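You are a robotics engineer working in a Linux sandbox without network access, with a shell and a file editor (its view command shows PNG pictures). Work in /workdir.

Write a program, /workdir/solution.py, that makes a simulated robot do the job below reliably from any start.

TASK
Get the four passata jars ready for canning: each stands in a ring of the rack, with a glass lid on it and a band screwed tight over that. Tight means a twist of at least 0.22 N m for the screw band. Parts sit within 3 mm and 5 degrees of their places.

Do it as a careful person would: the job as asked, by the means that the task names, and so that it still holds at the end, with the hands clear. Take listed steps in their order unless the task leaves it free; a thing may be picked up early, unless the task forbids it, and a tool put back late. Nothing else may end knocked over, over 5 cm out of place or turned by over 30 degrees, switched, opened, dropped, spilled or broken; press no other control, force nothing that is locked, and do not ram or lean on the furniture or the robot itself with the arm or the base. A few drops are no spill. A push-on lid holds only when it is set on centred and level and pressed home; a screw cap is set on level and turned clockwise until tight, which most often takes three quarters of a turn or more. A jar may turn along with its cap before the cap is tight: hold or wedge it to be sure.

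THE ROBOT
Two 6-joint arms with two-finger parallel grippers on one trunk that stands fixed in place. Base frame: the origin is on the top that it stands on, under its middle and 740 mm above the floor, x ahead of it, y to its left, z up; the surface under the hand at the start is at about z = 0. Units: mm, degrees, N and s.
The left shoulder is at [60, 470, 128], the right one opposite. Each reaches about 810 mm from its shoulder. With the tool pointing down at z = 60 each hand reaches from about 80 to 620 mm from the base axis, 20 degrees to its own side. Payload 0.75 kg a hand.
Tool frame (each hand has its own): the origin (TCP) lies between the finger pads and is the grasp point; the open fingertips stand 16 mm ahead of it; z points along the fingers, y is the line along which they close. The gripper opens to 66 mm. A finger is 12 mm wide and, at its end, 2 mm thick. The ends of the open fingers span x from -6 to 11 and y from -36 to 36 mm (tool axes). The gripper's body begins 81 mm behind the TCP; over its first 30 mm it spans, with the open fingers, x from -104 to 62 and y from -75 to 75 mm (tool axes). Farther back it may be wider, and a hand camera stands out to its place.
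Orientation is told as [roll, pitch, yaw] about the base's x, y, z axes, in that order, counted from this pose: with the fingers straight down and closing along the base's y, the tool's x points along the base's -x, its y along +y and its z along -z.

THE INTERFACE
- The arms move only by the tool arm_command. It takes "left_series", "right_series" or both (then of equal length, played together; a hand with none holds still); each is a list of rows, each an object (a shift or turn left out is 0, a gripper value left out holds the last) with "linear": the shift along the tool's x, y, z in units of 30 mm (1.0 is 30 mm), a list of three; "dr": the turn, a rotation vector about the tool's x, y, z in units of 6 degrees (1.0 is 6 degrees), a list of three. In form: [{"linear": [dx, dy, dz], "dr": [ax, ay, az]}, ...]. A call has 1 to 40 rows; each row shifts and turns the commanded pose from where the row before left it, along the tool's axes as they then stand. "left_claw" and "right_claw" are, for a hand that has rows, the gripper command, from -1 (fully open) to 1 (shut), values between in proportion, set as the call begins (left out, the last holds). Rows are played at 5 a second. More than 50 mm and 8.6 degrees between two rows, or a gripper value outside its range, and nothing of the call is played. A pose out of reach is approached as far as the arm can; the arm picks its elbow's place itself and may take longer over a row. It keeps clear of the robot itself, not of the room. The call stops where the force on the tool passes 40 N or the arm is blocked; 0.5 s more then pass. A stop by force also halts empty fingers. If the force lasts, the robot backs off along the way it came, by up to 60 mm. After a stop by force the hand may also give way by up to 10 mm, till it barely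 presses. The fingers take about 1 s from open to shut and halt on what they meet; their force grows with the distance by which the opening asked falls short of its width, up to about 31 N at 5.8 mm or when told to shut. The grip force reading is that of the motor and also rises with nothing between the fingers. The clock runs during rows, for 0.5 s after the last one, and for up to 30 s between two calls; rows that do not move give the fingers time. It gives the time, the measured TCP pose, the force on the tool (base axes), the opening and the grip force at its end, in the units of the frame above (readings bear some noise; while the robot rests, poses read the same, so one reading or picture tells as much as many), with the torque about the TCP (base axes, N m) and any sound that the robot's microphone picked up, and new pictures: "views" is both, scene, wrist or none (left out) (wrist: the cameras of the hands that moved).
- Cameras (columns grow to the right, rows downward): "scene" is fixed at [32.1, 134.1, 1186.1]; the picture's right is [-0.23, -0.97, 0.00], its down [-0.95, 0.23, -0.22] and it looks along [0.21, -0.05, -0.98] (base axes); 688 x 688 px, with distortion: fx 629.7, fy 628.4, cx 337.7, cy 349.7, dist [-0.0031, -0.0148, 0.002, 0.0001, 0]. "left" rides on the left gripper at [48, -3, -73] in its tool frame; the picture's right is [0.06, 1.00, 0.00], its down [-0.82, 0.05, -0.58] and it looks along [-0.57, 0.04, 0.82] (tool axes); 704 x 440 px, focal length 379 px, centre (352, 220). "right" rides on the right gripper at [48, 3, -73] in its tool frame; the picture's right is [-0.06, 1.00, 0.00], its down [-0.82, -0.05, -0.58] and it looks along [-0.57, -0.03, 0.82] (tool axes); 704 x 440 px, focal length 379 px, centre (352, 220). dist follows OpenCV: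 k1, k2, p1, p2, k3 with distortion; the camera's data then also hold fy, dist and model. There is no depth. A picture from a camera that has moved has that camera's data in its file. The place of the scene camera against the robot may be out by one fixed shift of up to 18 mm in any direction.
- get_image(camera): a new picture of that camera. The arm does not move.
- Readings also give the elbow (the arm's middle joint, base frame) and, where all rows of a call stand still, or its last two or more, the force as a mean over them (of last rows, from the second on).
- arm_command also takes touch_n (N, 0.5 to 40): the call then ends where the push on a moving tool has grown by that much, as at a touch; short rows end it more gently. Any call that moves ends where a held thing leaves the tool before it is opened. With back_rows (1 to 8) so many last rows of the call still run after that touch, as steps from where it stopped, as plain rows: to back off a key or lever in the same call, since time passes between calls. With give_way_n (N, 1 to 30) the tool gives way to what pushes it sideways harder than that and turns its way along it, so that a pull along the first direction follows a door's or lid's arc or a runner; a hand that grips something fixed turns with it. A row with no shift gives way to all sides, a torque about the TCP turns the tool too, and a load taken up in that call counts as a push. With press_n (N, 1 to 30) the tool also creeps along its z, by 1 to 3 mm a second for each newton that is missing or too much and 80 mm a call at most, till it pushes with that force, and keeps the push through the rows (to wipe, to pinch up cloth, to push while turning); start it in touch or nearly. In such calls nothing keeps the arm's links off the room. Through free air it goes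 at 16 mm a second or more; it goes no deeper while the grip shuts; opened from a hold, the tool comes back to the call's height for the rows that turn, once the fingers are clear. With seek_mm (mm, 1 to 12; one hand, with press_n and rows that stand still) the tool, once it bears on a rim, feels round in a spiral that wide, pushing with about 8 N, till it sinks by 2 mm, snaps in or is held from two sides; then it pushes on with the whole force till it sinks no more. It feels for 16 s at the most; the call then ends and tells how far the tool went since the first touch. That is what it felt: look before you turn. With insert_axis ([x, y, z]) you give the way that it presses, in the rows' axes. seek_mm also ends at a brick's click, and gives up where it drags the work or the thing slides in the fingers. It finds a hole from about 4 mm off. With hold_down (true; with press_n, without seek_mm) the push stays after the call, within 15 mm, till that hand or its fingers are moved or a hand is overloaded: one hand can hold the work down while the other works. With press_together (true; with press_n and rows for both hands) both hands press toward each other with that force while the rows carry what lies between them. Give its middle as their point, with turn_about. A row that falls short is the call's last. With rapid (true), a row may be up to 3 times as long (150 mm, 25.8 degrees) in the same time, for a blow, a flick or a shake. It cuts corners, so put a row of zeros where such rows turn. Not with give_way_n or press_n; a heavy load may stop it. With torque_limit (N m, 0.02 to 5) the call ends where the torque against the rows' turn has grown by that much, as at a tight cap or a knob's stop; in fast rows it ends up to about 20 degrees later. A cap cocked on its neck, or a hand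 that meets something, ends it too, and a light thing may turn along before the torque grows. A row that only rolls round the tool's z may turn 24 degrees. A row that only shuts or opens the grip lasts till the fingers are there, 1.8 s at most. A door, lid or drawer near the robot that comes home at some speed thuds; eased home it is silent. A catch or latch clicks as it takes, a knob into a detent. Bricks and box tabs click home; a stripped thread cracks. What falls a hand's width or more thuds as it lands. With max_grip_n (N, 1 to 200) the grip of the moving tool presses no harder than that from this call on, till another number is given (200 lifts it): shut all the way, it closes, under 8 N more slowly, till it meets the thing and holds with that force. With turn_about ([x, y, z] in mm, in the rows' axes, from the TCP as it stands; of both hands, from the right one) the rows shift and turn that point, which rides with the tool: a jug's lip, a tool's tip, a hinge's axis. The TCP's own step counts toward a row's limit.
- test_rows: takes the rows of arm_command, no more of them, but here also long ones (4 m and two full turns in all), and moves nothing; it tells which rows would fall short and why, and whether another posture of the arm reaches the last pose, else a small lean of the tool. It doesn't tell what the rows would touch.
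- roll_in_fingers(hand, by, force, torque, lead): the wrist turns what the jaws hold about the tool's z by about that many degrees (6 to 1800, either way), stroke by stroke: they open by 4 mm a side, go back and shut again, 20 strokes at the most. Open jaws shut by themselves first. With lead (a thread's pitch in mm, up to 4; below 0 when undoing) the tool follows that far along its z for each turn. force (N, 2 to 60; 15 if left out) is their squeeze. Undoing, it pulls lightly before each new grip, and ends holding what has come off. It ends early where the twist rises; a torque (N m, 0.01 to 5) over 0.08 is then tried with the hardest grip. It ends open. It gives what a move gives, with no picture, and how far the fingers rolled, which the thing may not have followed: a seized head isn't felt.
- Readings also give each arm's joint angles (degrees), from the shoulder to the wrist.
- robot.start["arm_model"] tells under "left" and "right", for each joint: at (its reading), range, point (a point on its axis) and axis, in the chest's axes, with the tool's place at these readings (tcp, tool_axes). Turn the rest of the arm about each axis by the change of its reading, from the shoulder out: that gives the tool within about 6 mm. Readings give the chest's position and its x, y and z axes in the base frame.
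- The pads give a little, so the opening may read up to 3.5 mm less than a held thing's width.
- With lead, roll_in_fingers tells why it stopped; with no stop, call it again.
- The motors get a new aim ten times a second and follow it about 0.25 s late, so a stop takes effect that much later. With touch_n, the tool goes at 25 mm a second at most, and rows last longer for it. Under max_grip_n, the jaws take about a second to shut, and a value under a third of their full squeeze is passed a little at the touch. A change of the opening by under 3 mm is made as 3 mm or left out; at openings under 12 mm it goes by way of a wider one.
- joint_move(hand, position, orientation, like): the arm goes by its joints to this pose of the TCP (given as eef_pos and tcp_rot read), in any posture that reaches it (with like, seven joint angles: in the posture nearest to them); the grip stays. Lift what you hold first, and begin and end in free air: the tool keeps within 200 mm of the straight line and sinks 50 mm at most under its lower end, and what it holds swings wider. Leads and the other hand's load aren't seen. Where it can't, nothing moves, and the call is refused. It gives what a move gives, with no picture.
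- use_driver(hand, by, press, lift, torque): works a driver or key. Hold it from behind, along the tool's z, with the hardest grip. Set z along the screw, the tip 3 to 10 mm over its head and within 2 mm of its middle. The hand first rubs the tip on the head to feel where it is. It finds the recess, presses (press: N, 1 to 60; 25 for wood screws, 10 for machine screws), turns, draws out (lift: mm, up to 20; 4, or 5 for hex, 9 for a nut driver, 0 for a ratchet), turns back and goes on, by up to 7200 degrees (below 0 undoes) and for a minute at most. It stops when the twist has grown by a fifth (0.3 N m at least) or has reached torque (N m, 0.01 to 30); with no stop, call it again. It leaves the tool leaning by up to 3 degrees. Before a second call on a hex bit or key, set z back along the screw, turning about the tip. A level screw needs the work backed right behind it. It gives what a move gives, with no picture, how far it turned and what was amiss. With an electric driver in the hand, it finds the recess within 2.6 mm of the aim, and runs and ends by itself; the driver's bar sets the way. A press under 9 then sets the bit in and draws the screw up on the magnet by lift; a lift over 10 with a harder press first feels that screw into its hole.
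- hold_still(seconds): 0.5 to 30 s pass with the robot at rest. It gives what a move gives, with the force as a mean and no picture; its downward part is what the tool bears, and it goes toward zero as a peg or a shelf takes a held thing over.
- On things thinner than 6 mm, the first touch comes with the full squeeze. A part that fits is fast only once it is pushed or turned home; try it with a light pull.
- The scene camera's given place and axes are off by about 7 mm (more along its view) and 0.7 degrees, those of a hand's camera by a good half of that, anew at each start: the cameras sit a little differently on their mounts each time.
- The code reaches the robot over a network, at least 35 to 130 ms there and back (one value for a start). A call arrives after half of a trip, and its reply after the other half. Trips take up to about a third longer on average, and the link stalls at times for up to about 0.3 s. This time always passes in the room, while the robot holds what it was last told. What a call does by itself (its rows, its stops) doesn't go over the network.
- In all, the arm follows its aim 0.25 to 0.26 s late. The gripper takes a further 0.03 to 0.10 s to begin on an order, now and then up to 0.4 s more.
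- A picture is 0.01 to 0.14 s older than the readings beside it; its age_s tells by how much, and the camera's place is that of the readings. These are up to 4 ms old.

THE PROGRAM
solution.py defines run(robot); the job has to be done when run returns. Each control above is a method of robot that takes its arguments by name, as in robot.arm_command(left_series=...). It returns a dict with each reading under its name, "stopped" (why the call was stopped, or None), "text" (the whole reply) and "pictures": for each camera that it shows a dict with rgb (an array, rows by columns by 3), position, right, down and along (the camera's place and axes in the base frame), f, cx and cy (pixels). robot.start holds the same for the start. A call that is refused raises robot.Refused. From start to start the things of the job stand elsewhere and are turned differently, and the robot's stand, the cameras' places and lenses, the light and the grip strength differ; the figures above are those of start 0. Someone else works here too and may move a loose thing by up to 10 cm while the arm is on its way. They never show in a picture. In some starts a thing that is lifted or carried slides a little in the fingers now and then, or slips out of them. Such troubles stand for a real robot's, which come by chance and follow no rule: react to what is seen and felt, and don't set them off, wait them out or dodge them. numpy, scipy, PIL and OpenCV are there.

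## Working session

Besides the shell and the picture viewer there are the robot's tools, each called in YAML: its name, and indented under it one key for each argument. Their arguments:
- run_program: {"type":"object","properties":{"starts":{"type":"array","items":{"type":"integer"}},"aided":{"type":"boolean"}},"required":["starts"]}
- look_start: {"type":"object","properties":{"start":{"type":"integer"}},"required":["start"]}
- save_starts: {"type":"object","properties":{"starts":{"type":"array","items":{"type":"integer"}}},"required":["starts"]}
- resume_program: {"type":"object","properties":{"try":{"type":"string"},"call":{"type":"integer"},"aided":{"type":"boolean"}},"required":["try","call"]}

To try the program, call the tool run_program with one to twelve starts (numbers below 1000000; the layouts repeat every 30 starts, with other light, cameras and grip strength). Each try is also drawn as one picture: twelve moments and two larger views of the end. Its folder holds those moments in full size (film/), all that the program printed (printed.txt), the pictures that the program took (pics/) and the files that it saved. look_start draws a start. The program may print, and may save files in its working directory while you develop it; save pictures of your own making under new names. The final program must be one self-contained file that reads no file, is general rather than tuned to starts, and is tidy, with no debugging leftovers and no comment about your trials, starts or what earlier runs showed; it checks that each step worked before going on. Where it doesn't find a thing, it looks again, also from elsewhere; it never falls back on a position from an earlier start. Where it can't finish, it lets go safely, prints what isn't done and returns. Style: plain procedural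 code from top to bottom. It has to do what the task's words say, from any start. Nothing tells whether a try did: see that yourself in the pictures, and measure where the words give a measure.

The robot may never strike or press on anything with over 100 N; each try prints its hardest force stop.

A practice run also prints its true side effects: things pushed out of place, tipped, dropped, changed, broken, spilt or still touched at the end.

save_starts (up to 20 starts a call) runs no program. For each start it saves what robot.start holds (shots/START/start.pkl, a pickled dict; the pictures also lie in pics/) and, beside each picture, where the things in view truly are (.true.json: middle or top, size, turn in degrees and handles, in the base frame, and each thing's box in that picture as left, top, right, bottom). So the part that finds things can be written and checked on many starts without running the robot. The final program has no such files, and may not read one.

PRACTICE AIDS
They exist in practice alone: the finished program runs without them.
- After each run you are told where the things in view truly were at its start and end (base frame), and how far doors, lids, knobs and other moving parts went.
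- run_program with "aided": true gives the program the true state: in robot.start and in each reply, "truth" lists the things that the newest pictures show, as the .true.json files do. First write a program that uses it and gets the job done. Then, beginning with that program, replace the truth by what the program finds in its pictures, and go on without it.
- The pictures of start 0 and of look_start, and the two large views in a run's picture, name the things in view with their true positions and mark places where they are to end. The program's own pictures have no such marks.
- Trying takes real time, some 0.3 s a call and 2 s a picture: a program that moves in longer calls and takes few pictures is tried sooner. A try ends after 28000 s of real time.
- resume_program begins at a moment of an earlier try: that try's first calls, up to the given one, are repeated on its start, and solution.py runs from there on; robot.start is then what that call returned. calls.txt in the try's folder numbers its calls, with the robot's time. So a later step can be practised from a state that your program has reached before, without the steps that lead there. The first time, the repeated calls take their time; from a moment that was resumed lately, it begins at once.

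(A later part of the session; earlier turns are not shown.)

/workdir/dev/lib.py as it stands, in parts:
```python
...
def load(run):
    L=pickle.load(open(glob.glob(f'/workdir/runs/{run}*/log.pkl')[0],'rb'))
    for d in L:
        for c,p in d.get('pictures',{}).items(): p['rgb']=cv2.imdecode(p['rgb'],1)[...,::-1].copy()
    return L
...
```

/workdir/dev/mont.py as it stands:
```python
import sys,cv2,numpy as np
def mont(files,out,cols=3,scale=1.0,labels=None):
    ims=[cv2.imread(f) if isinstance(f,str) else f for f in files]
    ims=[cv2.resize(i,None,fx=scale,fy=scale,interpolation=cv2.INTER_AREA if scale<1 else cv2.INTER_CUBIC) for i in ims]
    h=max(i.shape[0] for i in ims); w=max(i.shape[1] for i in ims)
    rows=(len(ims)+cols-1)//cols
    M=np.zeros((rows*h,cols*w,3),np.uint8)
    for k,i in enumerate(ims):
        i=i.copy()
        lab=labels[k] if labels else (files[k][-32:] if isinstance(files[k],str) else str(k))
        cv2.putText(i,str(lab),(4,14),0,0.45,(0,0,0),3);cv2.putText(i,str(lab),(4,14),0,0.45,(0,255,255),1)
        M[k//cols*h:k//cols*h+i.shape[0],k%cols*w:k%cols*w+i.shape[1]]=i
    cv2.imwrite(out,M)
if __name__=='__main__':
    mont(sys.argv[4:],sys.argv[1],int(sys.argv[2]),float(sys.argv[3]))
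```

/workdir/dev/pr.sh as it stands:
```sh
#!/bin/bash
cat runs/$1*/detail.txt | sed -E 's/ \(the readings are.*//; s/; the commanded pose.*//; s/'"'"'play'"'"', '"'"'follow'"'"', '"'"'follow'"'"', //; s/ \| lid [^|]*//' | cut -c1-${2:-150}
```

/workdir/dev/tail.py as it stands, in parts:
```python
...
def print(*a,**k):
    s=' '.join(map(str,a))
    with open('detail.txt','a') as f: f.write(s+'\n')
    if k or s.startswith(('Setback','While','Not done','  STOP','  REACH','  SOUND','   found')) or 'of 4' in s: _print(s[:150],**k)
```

```bash
cd /workdir; dev/pr.sh 021_start45 140 | head -120; cat dev/lib.py
```

```text
t 482.0 j13.8 j12.2 j4.4 j0.3 l29.3 l20.3 l16.1 l14.0 b20.4 b14.8 b13.8 b10.6 105
   take l jar lean 16 gap 46.9
   lower 254 jar over 0.6 lean 0.0 off [-2.1, 0.5] Fz -3.3
t 540.1 call 258 placed [100.6, -127.0, 95.0]
   take r lid lean 0 gap 43.9
   lower 277 lid over 2.2 lean 0.2 off [-0.9, -0.1] Fz 11.5
t 586.0 call 283 lidded [99.1, -123.8, 104.4]
   take r band lean 0 gap 51.8
   lower 301 band over 0.3 lean 0.6 off [-4.8, -0.6] Fz 4.0
t 623.9 call 307 banded [97.7, -118.1, 109.6]
t 733.7 call 346 screwed [97.8, -121.1, 102.9]
  STOP t 744.6 call 352 ['move', 'lift', 'g'] stopped in row 10 (right hand): the held thing left the tool
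Setback: the right arm was stopped: stopped in row 10 (right hand): the held thing left the tool
   found again band [97.2, -121.2, 103.0] False t 1035.2 
   take l jar lean 16 gap 46.2
   hold 518 jar [7.1, -0.2, -7.1] -2.8
   lower 518 jar over 56.8 lean 10.1 off [-26.9, -1.5] Fz 29.8
Setback: something lies on the spot
   hold 523 jar [0.5, -0.1, 0.8] 7.2
   hold 534 jar [0.0, 0.0, -2.5] -9.9
   lower 534 jar over 10.7 lean 8.8 off [-12.6, 0.8] Fz 24.9
While clearing the hands: something lies on the spot
   hold 549 jar [0.7, 0.1, -2.4] -6.6
   lower 549 jar over 10.8 lean 4.3 off [-12.5, -0.3] Fz 17.4
While clearing the hands: something lies on the spot
   hold unsure 557 jar
   hold 564 jar [1.4, 0.0, -3.1] -3.7
   lower 564 jar over 10.4 lean 1.3 off [-9.2, -0.3] Fz 11.8
While clearing the hands: something lies on the spot
   hold unsure 568 jar
   hold unsure 579 jar
   lower 579 jar over 9.0 lean 3.0 off [-10.5, -0.4] Fz 12.3
While clearing the hands: something lies on the spot
   take r jar lean 16 gap 46.9
   lower 611 jar over 0.4 lean 1.4 off [-3.4, -0.3] Fz 5.1
t 1267.2 call 615 placed [236.9, -152.1, 95.0]
   take r lid lean 0 gap 44.6
   lower 635 lid over 2.8 lean 0.3 off [-0.7, -0.0] Fz 11.2
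t 1306.1 call 641 lidded [235.5, -153.7, 104.4]
   take r band lean -0 gap 52.5
   measure 649 lid lidded [236.5, -155.7, 109.0] ([-4.7, -0.1], 0.76)
   hold 659 band [-0.8, -0.2, -1.4] 3.1
   lower 659 band over -3.3 lean 3.6 off [-3.5, 0.2] Fz 2.0
t 1344.8 call 665 banded [239.3, -152.1, 109.4]
t 1455.6 call 705 screwed [237.4, -155.6, 102.9]
  STOP t 1466.3 call 711 ['move', 'lift', 'g'] stopped in row 8 (right hand): the held thing left the tool
Setback: the right arm was stopped: stopped in row 8 (right hand): the held thing left the tool
   found again band [238.2, -157.9, 103.0] True t 1501.8 lid [232, -160, 96] y-141 t0 [88, 104] | jar [232, -161, 48] y162 t0 [0, 95] | band
   twist True [(0.03, -0.07), (0.07, -0.07), (0.12, -0.07), (0.43, -0.38), (0.65, -0.64)] 9 51.5
   lower 770 band over -0.0 lean 0.7 off [1.1, 0.9] Fz 6.9
t 1603.4 call 774 tight [239.1, -160.2, 103.0]
   take r band lean 0 gap 53.1
   lower 800 band over 0.2 lean 0.3 off [-1.1, 0.8] Fz 0.9
t 1661.2 call 806 racked [261.0, -23.7, 109.6]
   take l jar lean 30 gap 46.9
   lower 829 jar over -0.0 lean 0.1 off [-0.9, -0.7] Fz -2.1
t 1714.1 call 833 placed [234.6, -156.2, 95.0]
   take r lid lean -0 gap 44.2
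   lower 855 lid over 1.8 lean 0.2 off [-0.4, -0.0] Fz 9.1
t 1772.0 call 861 lidded [233.8, -156.4, 104.6]
   take r band lean -16 gap 52.1
   lower 880 band over 0.2 lean 0.2 off [-0.1, -0.1] Fz 10.1
t 1817.0 call 886 banded [233.4, -156.6, 109.8]
t 1925.4 call 924 screwed [232.1, -158.9, 102.8]
   twist True [(0.43, -0.4), (0.54, -0.47)] 2 52.8
   lower 957 band over 0.0 lean 0.9 off [1.3, -0.3] Fz 6.3
t 2004.1 call 961 tight [233.4, -158.4, 103.0]
   take r band lean 0 gap 52.5
   lower 989 band over -0.3 lean 0.3 off [-1.2, 0.5] Fz 5.4
t 2065.0 call 995 racked [169.8, -14.5, 109.0]
   take l jar lean 23 gap 46.9
   lower 1016 jar over 1.0 lean 0.1 off [-0.6, 1.2] Fz -2.5
t 2118.5 call 1020 placed [356.2, -94.6, 95.0]
   take r lid lean 23 gap 44.2
   lower 1040 lid over 1.3 lean 0.5 off [-2.6, 0.4] Fz 5.7
t 2170.4 call 1046 lidded [355.7, -93.6, 104.0]
   take l band lean 31 gap 51.8
   lower 1067 band over 0.4 lean 0.8 off [-1.3, 0.1] Fz 3.2
t 2218.2 call 1073 banded [357.3, -95.8, 108.7]
t 2342.3 call 1118 screwed [352.7, -94.6, 103.9]
   twist True [(0.06, -0.07), (0.07, -0.04), (0.3, -0.23), (0.37, -0.32), (0.42, -0.39)] 5 51.8
   lower 1154 band over 0.3 lean 1.0 off [1.6, -1.8] Fz 2.6
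t 2422.1 call 1158 tight [354.2, -92.9, 103.0]
   take r band lean 16 gap 52.5
  STOP t 2456.8 call 1172 ['move', 'travel', 'go_to'] stopped in row 7 (right hand): the held thing left the tool
Setback: the right arm was stopped: stopped in row 7 (right hand): the held thing left the tool
   found again band [349.8, -95.0, 103.0] False t 2726.3 
t 3055.2 b13.8 b4.4 j1.6 l1.6 105
Setback: there is no spot to work on a jar
Setback: there is no spot to work on a jar
Setback: there is no spot to work on a jar
Setback: there is no spot to work on a jar
Setback: there is no spot to work on a jar
Setback: there is no spot to work on a jar
t 3559.8 b13.8 b4.4 j1.6 l1.6 105
Setback: there is no spot to work on a jar
Setback: there is no spot to work on a jar
Setback: there is no spot to work on a jar
Setback: there is no spot to work on a jar
Setback: there is no spot to work on a jar
Setback: there is no spot to work on a jar
2 of 4 jars stand closed in the rack.
Not done: a jar has no lid
Not done: 1 of the jars could not be found
Not done: 1 of the lids could not be found
Not done: 2 of the bands could not be found
import glob,pickle,json,sys,time
exec(''.join(open(f).read() for f in sorted(glob.glob('/workdir/src/p*.py'))))
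np.set_printoptions(precision=2,suppress=True,linewidth=170)
sys.path.insert(0,'/workdir/dev')
from mont import mont
from lay import things as true_things
def shot(s): return pickle.load(open(f'/workdir/shots/{s}/start.pkl','rb'))
def load(run):
    L=pickle.load(open(glob.glob(f'/workdir/runs/{run}*/log.pkl')[0],'rb'))
    for d in L:
        for c,p in d.get('pictures',{}).items(): p['rgb']=cv2.imdecode(p['rgb'],1)[...,::-1].copy()
    return L
def pview(p): return new_view(p,np.array(p['position'],float),picture_axes(p))
def mkarm(h,d,err=None):
    s=1 if h=='right' else -1; a=d['arms'][h]
    return SimpleNamespace(name=h,sign=s,shoulder=np.array([60.,-470*s,128]),q=a['q'],error=a['error'] if err is None else err,lens=a['lens'],lens_axes=a['lens_axes'],load=0,bias=np.zeros(6),opening=a.get('opening',66),held=None)
def views(run,tags=None):
    L=pickle.load(open(glob.glob(f'/workdir/runs/{run}*/log.pkl')[0],'rb')); out=[]
    for d in L:
        if d['call']=='get_image' and d['hand']!='scene' and (tags is None or d['tag'] in tags):
            h=d['hand']; a=mkarm(h,d,L[-1]['arms'][h]['error']); p=dict(d['pictures'][h]); p['rgb']=cv2.imdecode(p['rgb'],1)[...,::-1].copy()
            v=new_view(p,*camera_pose(a)); v.arm=a; v.d=d; out.append(v)
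    return out
def bgr(v): return v.rgb[...,::-1].astype(np.uint8).copy()
def all_truth(V):
    T=[]
    for v in V:
        for t in v.d.get('truth',[]):
            if not any(length(np.array(t['centre'])-u['centre'])<5 for u in T): T.append(t)
    return T
def rigid(A,B):
    a,b=A.mean(0),B.mean(0); H=(A-a).T@(B-b); th=np.arctan2(H[0,1]-H[1,0],H[0,0]+H[1,1]); R=about_z(th)[:2,:2]
    return R,b-R@a,th
```

```bash
cd /workdir; python3 dev/show.py 021_start45 c 335 375; ls runs/021_start45; tail -30 runs/021_start45/printed.txt | cut -c1-250
```

```text
335 r PIC look_at grip screw_down [  99.  -118.6  124. ]  
336 r  step_to settle grip [  98.1 -120.6  102.1] miss[ 0.2 -0.6  0.7] F[0.3, -1.1, -0.8] g65.7
337 r  set_fingers grip screw_down [  98.1 -120.6  102.1]  F[0.7, -1.3, -1.1] g53.1
338 r  screw_down work [  97.9 -120.3  102.1] miss[0. 0. 0.] F[0.1, -0.2, 6.0] g53.1
339 r  screw_down work [  97.7 -120.5   99.7] miss[-1.8 -0.1 -0.9] F[0.5, 0.9, 0.4] g51.8
340 r  let_go screw_down work [  97.7 -120.5   99.7] miss[0. 0. 0.] F[-0.7, 0.1, -0.6] g51.8
341 r  set_fingers let_go screw_down [  97.7 -120.5   99.7]  F[-0.1, -0.5, -1.1] g66.0
342 r  let_go screw_down work [  97.5 -120.1  130.8] miss[-0.3  0.6  1.1] F[-0.1, -1.0, -0.8] g66.0
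343 r  travel go_to approach [  97.5 -120.1  130.8]  F[-0.3, -0.8, -0.3] g66.0
344 r  travel go_to approach [  99.5 -113.5  153. ] miss[-1.9  1.9  2. ] F[-0.7, 0.3, 0.5] g66.0
345 r PIC look_at approach screw_down [  99.5 -113.5  153. ]  
346 r  travel go_to approach [ 100.9 -116.7  153.6] miss[-1.2  0.3  0.7] F[-0.3, -0.6, -1.3] g66.0
347 r PIC look_at approach tighten [ 100.9 -116.7  153.6]  
348 r  step_to grip tighten [  97.8 -120.6  123.4] miss[-0.3  0.6  0.1] F[0.3, -1.0, -0.3] g66.0
349 r PIC look_at grip tighten [  97.8 -120.6  123.4]  
350 r  step_to settle grip [  97.1 -123.1  101.2] miss[-0.  -1.   0.1] F[0.1, -1.1, 0.0] g66.0
351 r  set_fingers grip tighten [  97.1 -123.1  101.2]  F[-0.2, -1.5, 0.3] g53.1
352 r  lift tighten [  97.2 -121.2  155.5] miss[  0.2   1.8 -90.7] F[0.2, -0.4, -1.3] g18.5
353 l  set_fingers empty_hand recover [283.6 529.4 287.5]  F[0.3, -0.9, -0.4] g65.7
354 r  set_fingers empty_hand recover [  97.2 -121.2  155.5]  F[0.1, -0.2, 0.3] g0.0
355 r  set_fingers empty_hand recover [  97.2 -121.2  155.9]  F[-0.2, 0.2, 0.1] g66.0
356 r  swing_to travel park [  97.2 -121.2  155.8]  F[-0.1, 0.9, 0.6] g66.0
357 r  travel park recover [  97.3 -119.3  155.8]  F[0.2, 0.4, -1.4] g66.0
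358 r  travel park recover [ 282.4 -527.6  277.9] miss[ 0.3  1.9 -2.1] F[-1.0, 0.0, -1.1] g66.0
359 r  travel views_of find_again [ 109.9 -362.1  312.6] miss[ 0.6  1.2 -0.6] F[-1.0, -0.1, 0.3] g66.0
360 r PIC views_of find_again recover [ 109.9 -362.1  312.6]  
361 r  travel views_of find_again [ -28.6 -323.   314.9] miss[-2.1  2.5 -1.9] F[-1.0, 0.7, 0.8] g66.0
362 r PIC views_of find_again recover [ -28.6 -323.   314.9]  
363 r  travel views_of find_again [131.8 -50.  292.3] miss[-0.7  2.2 -0.9] F[0.9, -1.9, -1.0] g66.0
364 r PIC views_of find_again recover [131.8 -50.  292.3]  
365 r  travel views_of find_again [131.8 -50.  292.3]  F[0.5, 2.6, 0.5] g66.0
366 r  travel views_of find_again [  98.1 -163.4  282.4] miss[0.4 2.1 0.3] F[0.2, -0.1, 0.3] g66.0
367 r PIC views_of find_again recover [  98.1 -163.4  282.4]  
368 r  travel views_of find_again [  98.1 -163.4  282.4]  F[1.2, 1.7, 0.8] g66.0
369 r  travel views_of find_again [  86.6 -292.   283.7] miss[-2.1  2.8  1.7] F[0.4, -0.7, 0.3] g66.0
370 r PIC views_of find_again recover [  86.6 -292.   283.7]  
371 r  travel views_of find_again [  86.6 -292.   283.7]  F[-0.9, -1.6, -0.6] g66.0
372 r  travel views_of find_again [ 259.5 -133.8  289.2] miss[-0.7  3.3 -1. ] F[-0.9, -0.5, -0.7] g66.0
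373 r PIC views_of find_again recover [ 259.5 -133.8  289.2]  
374 r  travel park find_again [ 284.  -527.4  280.3] miss[1.9 2.1 0.3] F[0.6, -0.1, 0.4] g66.0
calls.txt
detail.txt
film
film.png
log.pkl
pics
printed.txt
solution.py
Setback: the right arm was stopped: stopped in row 10 (right hand): the held thing left the tool; the commanded pose is now the measured one
   found again band [97.2, -121.2, 103.0] False t 1035.2 
Setback: something lies on the spot
While clearing the hands: something lies on the spot
While clearing the hands: something lies on the spot
While clearing the hands: something lies on the spot
While clearing the hands: something lies on the spot
  STOP t 1466.3 call 711 ['play', 'follow', 'follow', 'move', 'lift', 'g'] stopped in row 8 (right hand): the held thing left the tool; the commanded 
Setback: the right arm was stopped: stopped in row 8 (right hand): the held thing left the tool; the commanded pose is now the measured one
   found again band [238.2, -157.9, 103.0] True t 1501.8 lid [232, -160, 96] y-141 t0 [88, 104] | jar [232, -161, 48] y162 t0 [0, 95] | band [232, -16
  STOP t 2456.8 call 1172 ['play', 'follow', 'follow', 'move', 'travel', 'go_to'] stopped in row 7 (right hand): the held thing left the tool; the com
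Setback: the right arm was stopped: stopped in row 7 (right hand): the held thing left the tool; the commanded pose is now the measured one
   found again band [349.8, -95.0, 103.0] False t 2726.3 
Setback: there is no spot to work on a jar
Setback: there is no spot to work on a jar
Setback: there is no spot to work on a jar
Setback: there is no spot to work on a jar
Setback: there is no spot to work on a jar
Setback: there is no spot to work on a jar
Setback: there is no spot to work on a jar
Setback: there is no spot to work on a jar
Setback: there is no spot to work on a jar
Setback: there is no spot to work on a jar
Setback: there is no spot to work on a jar
Setback: there is no spot to work on a jar
2 of 4 jars stand closed in the rack.
Not done: a jar has no lid
Not done: 1 of the jars could not be found
Not done: 1 of the lids could not be found
Not done: 2 of the bands could not be found
```

```bash
cd /workdir; python3 dev/show.py 021_start45 360 362 364 367 370 373 719 1179 1181
```

```text
(no output)
```

View /tmp/m.png

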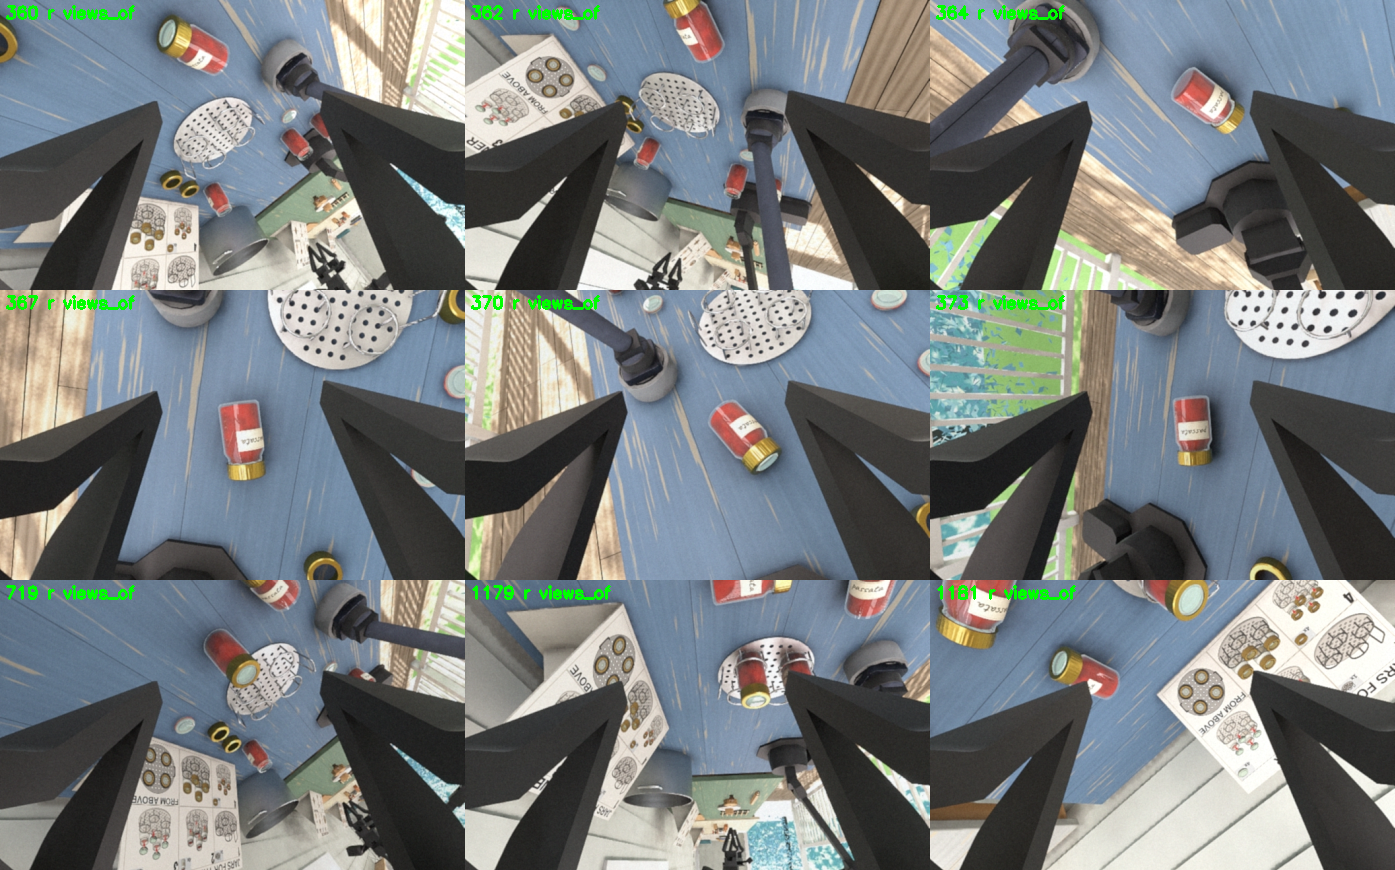

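```bash
cd /workdir; cat > /tmp/slips.py <<'E'
import sys; sys.path.insert(0,'/workdir/dev')
from lib import *
for f in sorted(glob.glob('/workdir/runs/0[12]*/log.pkl')):
    try: L=pickle.load(open(f,'rb'))
    except Exception as e: continue
    for i,d in enumerate(L):
        if d.get('stopped') and 'left the tool' in d['stopped']:
            h=d['hand']; 
            print(f.split('/')[-2],d['n'],h,d['tag'],d['arms'][h].get('held'),d['stack'][3:8],'from',L[i-1].get(h+'_eef_pos'),'to',d[h+'_eef_pos'],'gap',d[h+'_finger_gap'],d['stopped'][:20])
E
python3 /tmp/slips.py; python3 - <<'E'
import pickle
L=pickle.load(open('/workdir/runs/021_start45/log.pkl','rb'))
print(L[352]['text'])
print(L[360]['truth'])
E
```

```text
019_start9 755 left screwed band ['move', 'lift', 'tighten', 'advance', 'g'] from [311.9, 71.1, 100.4] to [313.2, 70.5, 204.5] gap 0.0 stopped in row 15 (l
020_start15 258 right placed lid ['move', 'lift', 'take', 'g', 'put_on'] from [148.5, -291.6, 20.2] to [149.5, -290.7, 46.5] gap 23.5 stopped in row 6 (ri
020_start15 721 right screwed band ['move', 'twist_tight', 'twist_tight', 'tighten', 'advance'] from [205.4, -172.5, 243.1] to [208.8, -172.8, 243.6] gap 0.0 stopped in row 4 (ri
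020_start24 403 left screwed band ['move', 'lift', 'tighten', 'advance', 'g'] from [132.9, 57.3, 103.7] to [133.6, 58.6, 176.5] gap 0.0 stopped in row 11 (l
021_start45 352 right screwed band ['move', 'lift', 'g', 'tighten', 'advance'] from [104.5, -127.2, 98.5] to [105.4, -124.8, 152.6] gap 18.5 stopped in row 10 (r
021_start45 711 right screwed band ['move', 'lift', 'g', 'tighten', 'advance'] from [240.6, -163.2, 98.8] to [241.9, -162.7, 136.9] gap 4.0 stopped in row 8 (ri
021_start45 1172 right tight band ['move', 'travel', 'go_to', 'stand_in_ring', 'advance'] from [351.2, -99.9, 119.8] to [352.1, -100.5, 228.5] gap 0.0 stopped in row 7 (ri
time: 744.6
left_eef_pos: [281.2, 528.1, 286.6]
left_tcp_rot: [1.4, 0.0, 12.4]
left_contact_force: [0.4, 0.0, 0.6]
left_ft_torque: [0.0, 0.04, -0.01]
left_finger_gap: 65.7
left_finger_force: 0.1
left_joint angles: [-13.5, -23.6, 0.0, 102.1, -1.4, 101.5, -1.4]
left_elbow: [-4.1, 454.8, 426.9]
right_eef_pos: [105.4, -124.8, 152.6]
right_tcp_rot: [4.6, 2.4, -132.9]
right_contact_force: [0.2, -0.4, -1.3]
right_ft_torque: [0.04, 0.01, -0.01]
right_finger_gap: 18.5
right_finger_force: 0.0
right_joint angles: [85.5, 0.3, 0.0, 104.5, -5.3, 76.3, -140.3]
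right_elbow: [65.0, -409.0, 428.0]
right joints allow a turn about the tool's z of: [310.0, -30.0]
chest position: [-0.0, 0.1, 128.1]
chest axes: [[1.0, 0.0, 0.0], [0.0, 1.0, 0.0], [0.0, 0.0, 1.0]]
stopped in row 10 (right hand): the held thing left the tool; the commanded pose is now the measured one
[{'name': 'canning rack', 'centre': [214.0, 23.0, 31.0], 'size': [212.0, 204.0, 63.0], 'yaw': -6.0, 'tilt': 0, 'foot_top_z': [0.0, 63.0]}, {'name': 'passata jar', 'centre': [-14.0, 327.0, 48.0], 'size': [56.0, 56.0, 95.0], 'yaw': -58.0, 'tilt': 0, 'foot_top_z': [0.0, 95.0]}, {'name': 'glass lid', 'centre': [54.0, 189.0, 8.0], 'size': [46.0, 46.0, 16.0], 'yaw': -29.0, 'tilt': 0, 'foot_top_z': [0.0, 16.0]}, {'name': 'passata jar', 'centre': [107.0, -192.0, 28.0], 'size': [56.0, 56.0, 95.0], 'yaw': -165.0, 'tilt': 89, 'foot_top_z': [-13.0, 68.0]}, {'name': 'glass lid', 'centre': [387.0, -205.0, 8.0], 'size': [46.0, 46.0, 16.0], 'yaw': 148.0, 'tilt': 0, 'foot_top_z': [0.0, 16.0]}, {'name': 'passata jar', 'centre': [89.0, 284.0, 48.0], 'size': [56.0, 56.0, 95.0], 'yaw': 135.0, 'tilt': 0, 'foot_top_z': [0.0, 95.0]}, {'name': 'glass lid', 'centre': [407.0, -70.0, 8.0], 'size': [46.0, 46.0, 16.0], 'yaw': 110.0, 'tilt': 0, 'foot_top_z': [0.0, 16.0]}, {'name': 'passata jar', 'centre': [376.0, 220.0, 48.0], 'size': [56.0, 56.0, 95.0], 'yaw': 67.0, 'tilt': 0, 'foot_top_z': [0.0, 95.0]}, {'name': 'glass lid', 'centre': [120.0, -239.0, 29.0], 'size': [46.0, 46.0, 16.0], 'yaw': 16.0, 'tilt': 89, 'foot_top_z': [5.0, 52.0]}, {'name': 'screw band', 'centre': [119.0, -235.0, 29.0], 'size': [53.0, 53.0, 21.0], 'yaw': -165.0, 'tilt': 89, 'foot_top_z': [-8.0, 66.0]}, {'name': 'screw band', 'centre': [397.0, 126.0, 11.0], 'size': [53.0, 53.0, 21.0], 'yaw': -59.0, 'tilt': 0, 'foot_top_z': [0.0, 21.0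]}, {'name': 'screw band', 'centre': [382.0, 37.0, 11.0], 'size': [53.0, 53.0, 21.0], 'yaw': 82.0, 'tilt': 0, 'foot_top_z': [0.0, 21.0]}, {'name': 'screw band', 'centre': [260.0, -380.0, 11.0], 'size': [53.0, 53.0, 21.0], 'yaw': -29.0, 'tilt': 0, 'foot_top_z': [0.0, 21.0]}, {'name': 'canner pot', 'centre': [545.0, 535.0, 80.0], 'size': [340.0, 260.0, 160.0], 'yaw': -90.0, 'tilt': 0, 'foot_top_z': [0.0, 160.0], 'handles': [[545.0, 373.0, 148.0], [545.0, 697.0, 148.0]]}]
```

```bash
cd /workdir; python3 dev/show.py 021_start45 c 264 306 | cut -c1-130; echo; python3 dev/show.py 021_start47 c 146 182 | cut -c1-130
```

```text
264 r  set_fingers grip put_on [ 142.6 -285.2   21.1]  F[0.5, 0.4, 0.5] g43.9
265 r  lift put_on [ 143.8 -282.8   49.1] miss[0.3 2.  2.5] F[0.3, 0.1, 0.0] g43.9
266 r  travel go_to look_past [ 186.5 -144.3  172.2] miss[2.4 0.7 0.2] F[-0.7, -1.1, -1.4] g43.9
267 r PIC look_past lay_on put_on [ 186.5 -144.3  172.2]  
268 r  lower lay_on put_on [ 101.7 -122.1  164. ] miss[1.9 1.2 0.9] F[1.0, -0.3, -1.0] g43.9
269 r  step_to lower lay_on [ 101.3 -122.4  144.1] miss[1.4 0.9 0. ] F[0.6, -0.2, -0.8] g43.9
270 r PIC lower lay_on put_on [ 101.3 -122.4  144.1]  
271 r  step_to lower lay_on [ 100.2 -121.7  137. ] miss[0.3 1.1 0.2] F[0.0, 0.4, -0.4] g43.9
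272 r  step_to lower lay_on [ 100.6 -123.   130.4] miss[ 0.7 -0.2  0.6] F[0.6, 0.0, -1.1] g43.9
273 r  step_to lower lay_on [  99.9 -123.8  122.5] miss[ 0.  -1.1 -0.3] F[-0.7, -1.0, -0.7] g43.9
274 r  lower lay_on put_on [ 100.3 -122.2  113. ] miss[0.5 0.6 0.2] F[0.3, 0.4, -0.9] g43.9
275 r PIC lower lay_on put_on [ 100.3 -122.2  113. ]  
276 r  lower lay_on put_on [ 100.1 -122.2  111.1] miss[0.2 0.6 8.2] F[-1.1, -5.0, 11.5] g43.9
277 r PIC lower lay_on put_on [ 100.1 -122.2  111.1]  
278 r  let_go put_on work [  99.8 -122.2  111.1] miss[-0.2 -0.  -0. ] F[0.3, 0.0, -1.4] g43.9
279 r  set_fingers let_go put_on [  99.8 -122.2  111.1]  F[-0.4, -0.4, -0.2] g66.0
280 r  let_go put_on work [ 100.4 -121.1  142.5] miss[0.4 1.4 1.4] F[-0.7, 0.4, -0.3] g66.0
281 r  travel go_to approach [  99.  -128.4  157.4] miss[0.4 1.6 1.4] F[0.1, -0.6, -0.6] g66.0
282 r PIC look_at approach put_on [  99.  -128.4  157.4]  
283 r  travel go_to approach [ 286.4 -204.5   70.3] miss[-0.7  1.  -0.7] F[-0.3, -0.3, -0.6] g66.0
284 r PIC look_at approach put_on [ 286.4 -204.5   70.3]  
285 r  step_to grip put_on [ 290.7 -200.4   40.2] miss[-1.5  0.4 -0.1] F[0.0, 0.5, 0.0] g66.0
286 r PIC look_at grip put_on [ 290.7 -200.4   40.2]  
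287 r  step_to settle grip [ 292.  -200.    19.4] miss[-0.9 -0.2  0.6] F[-1.1, -0.4, -0.6] g66.0
288 r  set_fingers grip put_on [ 292.  -200.    19.4]  F[-0.1, 0.1, 0.4] g51.8
289 r  lift put_on [ 293.1 -197.6   45. ] miss[1.5 1.9 0.2] F[0.4, 1.8, 0.3] g51.8
290 r  travel go_to look_past [ 184.1 -139.6  178.3] miss[1.5 2.1 1.3] F[1.2, -0.3, 0.1] g51.8
291 r PIC look_past lay_on put_on [ 184.1 -139.6  178.3]  
292 r  lower lay_on put_on [ 101.1 -121.1  169. ] miss[ 1.4  2.1 -0.2] F[-0.4, -0.2, -0.6] g51.8
293 r  step_to lower lay_on [ 101.2 -121.9  149.9] miss[ 1.5  1.3 -0.2] F[0.2, -0.2, -0.5] g51.8
294 r PIC lower lay_on put_on [ 101.2 -121.9  149.9]  
295 r  step_to lower lay_on [ 100.2 -122.6  143.8] miss[0.5 0.7 0.5] F[0.9, -0.5, -0.3] g51.8
296 r  step_to lower lay_on [  99.8 -122.1  135.7] miss[ 0.1  1.2 -0.6] F[0.4, 0.6, 0.5] g51.8
297 r  step_to lower lay_on [  99.5 -123.5  130.1] miss[-0.3 -0.2  0.8] F[-0.7, 0.4, -0.5] g51.8
298 r  lower lay_on put_on [  99.3 -123.   115.7] miss[-0.4  0.3  0.4] F[0.4, -0.6, -0.2] g51.8
299 r PIC lower lay_on put_on [  99.3 -123.   115.7]  
300 r  lower lay_on put_on [ 100.1 -120.   105.6] miss[0.4 3.2 4.3] F[0.2, 1.6, 4.0] g51.8
301 r PIC lower lay_on put_on [ 100.1 -120.   105.6]  
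302 r  let_go put_on work [ 100.1 -119.8  105.5] miss[ 0.   0.2 -0.1] F[0.4, 0.0, 1.0] g51.8
303 r  set_fingers let_go put_on [ 100.1 -119.8  105.5]  F[0.5, 1.8, -1.0] g65.7
304 r  let_go put_on work [ 100.1 -121.3  136.4] miss[-0.1 -0.7  0.8] F[0.2, -0.6, 0.5] g65.7
305 r  travel go_to approach [ 100.4 -126.   159.7] miss[ 1.  -1.   0.2] F[0.7, -0.8, -0.4] g65.7

146 l  step_to lower lay_on [160.1  -4.4 141.4] miss[-0.3  0.2  1.1] F[-1.3, 2.3, -0.7] g44.1
147 l PIC lower lay_on put_on [160.1  -4.4 141.4]  
148 l  step_to lower lay_on [160.8  -4.1 133.5] miss[0.3 0.8 0.4] F[-1.0, 2.6, -1.0] g44.1
149 l  step_to lower lay_on [161.   -5.7 126.4] miss[ 0.5 -0.8  0.3] F[-0.2, 1.8, -0.4] g44.1
150 l  step_to lower lay_on [160.9  -5.9 120.2] miss[ 0.4 -1.   1.1] F[-0.7, 0.3, 0.3] g44.1
151 l  lower lay_on put_on [160.8  -5.8 110.9] miss[ 0.3 -0.9  1.8] F[0.1, 1.5, 1.8] g44.1
152 l PIC lower lay_on put_on [160.8  -5.8 110.9]  
153 l  lower lay_on put_on [160.8  -5.9 110.9] miss[ 0.3 -1.  11.8] F[-1.7, 2.2, 10.0] g44.1
154 l PIC lower lay_on put_on [160.8  -5.9 110.9]  
155 l  lift lay_on put_on [160.7  -7.1 152.2] miss[-0.1 -1.1 -3.7] F[0.4, -2.8, -0.5] g44.1
156 l  travel go_to look_past [242.   19.4 171.9] miss[-0.3 -0.2 -0.1] F[0.3, -0.7, 0.0] g44.1
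157 l PIC look_past lay_on put_on [242.   19.4 171.9]  
158 l  lower lay_on put_on [161.5  -4.3 159.2] miss[-0.   0.1 -0.1] F[0.1, -0.4, 0.1] g44.1
159 l  step_to lower lay_on [161.   -3.4 139.3] miss[-0.4  1.  -1. ] F[-0.9, 1.7, 0.2] g44.1
160 l PIC lower lay_on put_on [161.   -3.4 139.3]  
161 l  step_to lower lay_on [162.4  -5.8 132.1] miss[ 0.8 -1.2 -1. ] F[0.2, 0.3, -0.6] g44.1
162 l  step_to lower lay_on [162.2  -5.5 125.8] miss[ 0.6 -0.9 -0.3] F[-0.3, -0.4, 0.1] g44.1
163 l  step_to lower lay_on [161.6  -3.6 118.7] miss[ 0.   1.1 -0.4] F[1.0, -0.5, -0.4] g44.1
164 l  lower lay_on put_on [161.9  -4.8 111. ] miss[ 0.3 -0.1  1.9] F[-0.5, 0.2, 1.8] g44.1
165 l PIC lower lay_on put_on [161.9  -4.8 111. ]  
166 l  lower lay_on put_on [161.3  -6.5 111.4] miss[-0.3 -1.9 12.2] F[-0.8, 3.4, 7.1] g44.1
167 l PIC lower lay_on put_on [161.3  -6.5 111.4]  
168 l  lift lay_on put_on [161.   -5.2 155.7] miss[-0.3  1.4 -0.7] F[0.4, 1.3, -1.6] g44.1
169 l  travel go_to look_past [242.4  18.1 176.4] miss[ 0.2 -1.5  4.4] F[-0.3, 0.8, 0.1] g44.1
170 l PIC look_past lay_on put_on [242.4  18.1 176.4]  
171 l  lower lay_on put_on [158.1  -3.3 158.5] miss[-0.9  1.5 -0.7] F[0.1, 1.2, -1.3] g44.1
172 l  step_to lower lay_on [158.9  -4.4 142.9] miss[-0.1  0.4  2.7] F[-0.2, -0.1, -0.4] g44.1
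173 l PIC lower lay_on put_on [158.9  -4.4 142.9]  
174 l  step_to lower lay_on [158.7  -4.3 132.7] miss[-0.4  0.8 -0.3] F[-0.6, 2.8, -1.6] g44.1
175 l  step_to lower lay_on [158.7  -3.9 126. ] miss[-0.5  1.2  0. ] F[-0.1, 1.7, -0.6] g44.1
176 l  step_to lower lay_on [158.8  -5.5 119. ] miss[-0.4 -0.4 -0. ] F[-1.0, 2.8, -1.2] g44.1
177 l  lower lay_on put_on [159.1  -6.4 110.9] miss[-0.1 -1.3  1.9] F[-0.5, 0.5, 5.3] g44.1
178 l PIC lower lay_on put_on [159.1  -6.4 110.9]  
179 l  lower lay_on put_on [159.9  -6.9 111.5] miss[ 0.8 -1.8 12.5] F[-1.9, 4.1, 9.3] g44.1
180 l PIC lower lay_on put_on [159.9  -6.9 111.5]  
181 l  lift lay_on put_on [159.9  -8.4 153.1] miss[-0.1 -1.5 -3.4] F[0.1, 0.0, -1.6] g44.1
```

```bash
cd /workdir; dev/pr.sh 021_start47 120 | head -32; cat dev/crops.py; python3 dev/show.py 021_start47 141 144 147 152 154 157 165 167 180; python3 - <<'E'
import pickle
L=pickle.load(open('/workdir/runs/021_start47/log.pkl','rb'))
for n in (144,147,152,154,157,165,167,178,180,193,206):
    d=L[n]; print(n,d['call'],d.get('htop'),[ (t['name'][-3:],t['centre'],t['tilt']) for t in d.get('truth',[]) if abs(t['centre'][0]-160)<50 and abs(t['centre'][1])<50 and 'rack' not in t['name']])
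E
```

```text
t 251.6 j4.6 j4.4 j3.7 j2.2 l8.6 l7.5 l7.4 l7.1 b7.5 b7.4 b5.6 b3.6 105
   take l jar lean -0 gap 46.6
   lower 129 jar over 0.0 lean 0.3 off [-2.5, 0.2] Fz -2.1
t 299.0 call 133 placed [160.7, -7.4, 95.0]
   take l lid lean -1 gap 44.1
   lower 154 lid over 5.8 lean 0.9 off [-1.3, 0.0] Fz 10.0
   lower 167 lid over 6.2 lean 0.9 off [-2.0, -0.8] Fz 7.1
   lower 180 lid over 6.4 lean 0.9 off [-2.2, 0.4] Fz 9.3
   lower 193 lid over 6.2 lean 1.2 off [-0.3, -0.6] Fz 9.7
   lower 206 lid over 5.9 lean 1.2 off [-0.2, 1.0] Fz 10.0
Setback: a lid does not go on its jar
   lower 222 lid over -0.1 lean 0.1 off [-1.0, -0.1] Fz 5.6
   found again jar [161.8, -2.3, 95.0] True t 478.6 jar [158, -7, 48] y-58 t0 [0, 95]
   take l lid lean 0 gap 44.1
   lower 254 lid over 2.1 lean 0.4 off [-1.2, 0.3] Fz 6.4
t 521.5 call 260 lidded [161.0, -6.4, 104.0]
   take r band lean -0 gap 52.3
   lower 280 band over 0.3 lean 0.2 off [-1.2, 0.2] Fz 7.5
t 567.5 call 286 banded [161.1, -5.6, 108.9]
t 676.9 call 325 screwed [157.0, -8.5, 102.7]
   twist True [(0.16, -0.1), (0.33, -0.25), (0.31, -0.26), (0.39, -0.34), (0.38, -0.36)] 6 51.7
   lower 369 band over -0.3 lean 0.8 off [1.2, 0.7] Fz 1.4
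t 766.1 call 373 tight [158.3, -8.7, 103.0]
   take l band lean 9 gap 53.1
   lower 402 band over 0.2 lean 0.3 off [-2.5, -0.5] Fz 2.2
t 827.3 call 408 racked [374.5, 30.2, 109.3]
   take l jar lean 0 gap 46.8
   lower 428 jar over -0.4 lean 0.4 off [-1.0, -0.8] Fz -0.7
t 869.8 call 432 placed [144.3, -36.2, 95.0]
   take r lid lean -0 gap 44.5
   lower 452 lid over 3.2 lean 0.5 off [-1.7, 0.3] Fz 12.1
t 916.4 call 458 lidded [143.2, -35.1, 103.8]
import sys; sys.path.insert(0,'/workdir/dev')
from bias import *
def crop(v,top,r=36,size=300,edges=None,fit=None,label=''):
    c=project(v,top-5*UP); s=r*v.focal/length(top-v.position); k=size/(2*s)
    M=np.array([[k,0,size/2-k*c[0]],[0,k,size/2-k*c[1]]]); im=cv2.warpAffine(bgr(v),M,(size,size),flags=cv2.INTER_CUBIC)
    if edges:
        ax=UP if fit is None else fit.axis; tp=top if fit is None else fit.top
        toward=np.cross(ax,np.cross(v.position-tp,ax)); toward/=length(toward)
        for rad,dep,(a0,a1),*_ in edges:
            a=np.arange(a0+2,a1,8)*DEG; a=np.r_[a,-a][:,None]
            for p in project(v,tp-dep*ax+rad*(np.cos(a)*toward+np.sin(a)*np.cross(ax,toward))): cv2.circle(im,tuple(int(x*16) for x in M@[*p,1]),16,(0,255,0),-1,16,4)
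    cv2.putText(im,label,(3,14),0,.45,(0,255,255),1); return im
def sheet(ims,cols=5,out='/tmp/m.png'):
    while len(ims)%cols: ims.append(ims[0]*0)
    cv2.imwrite(out,np.vstack([np.hstack(ims[i:i+cols]) for i in range(0,len(ims),cols)]))
if __name__=='__main__':
    C=cases(); ims=[]
    for cat in sys.argv[1:]:
        sel=[x for x in C if x[0]==cat]; 
        for c,e,k,top,tl in sel[::max(1,len(sel)//5)][:5]:
            ims.append(crop(mkview(e),top,label='%s %d'%(e['run'],e['n'])))
    sheet(ims)
144 get_image [-1.43211178  0.14377484  1.12675308] [('jar', [158.0, -7.0, 48.0], 0)]
147 get_image [-1.15014234  0.06162379  0.91648937] [('jar', [158.0, -7.0, 48.0], 0), ('lid', [158.0, -7.0, 133.0], 0)]
152 get_image [-1.21661846  0.04076829  0.87333833] [('jar', [158.0, -7.0, 48.0], 0), ('lid', [158.0, -8.0, 102.0], 0)]
154 get_image [-1.2303596   0.03293821  0.86940217] [('jar', [158.0, -7.0, 48.0], 0), ('lid', [158.0, -8.0, 102.0], 1)]
157 get_image [-1.43722446  0.10345099  1.03759746] [('jar', [158.0, -7.0, 48.0], 0)]
165 get_image [-1.27603165 -0.00546537  0.89756758] [('jar', [158.0, -7.0, 48.0], 0), ('lid', [160.0, -7.0, 102.0], 0)]
167 get_image [-1.24614668 -0.01681209  0.86339688] [('jar', [157.0, -8.0, 48.0], 1), ('lid', [159.0, -9.0, 103.0], 1)]
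178 get_image [-1.23757916  0.10080444  0.9187751 ] [('jar', [158.0, -7.0, 48.0], 0), ('lid', [157.0, -9.0, 102.0], 0)]
180 get_image [-1.24239106  0.07107141  0.9079478 ] [('jar', [158.0, -8.0, 48.0], 1), ('lid', [157.0, -9.0, 103.0], 1)]
193 get_image [-1.28651392  0.01635386  0.90371002] [('jar', [157.0, -8.0, 48.0], 1), ('lid', [160.0, -7.0, 103.0], 1)]
206 get_image [-1.29852473  0.10010936  0.92482127] [('jar', [158.0, -8.0, 48.0], 1), ('lid', [157.0, -8.0, 103.0], 1)]
```

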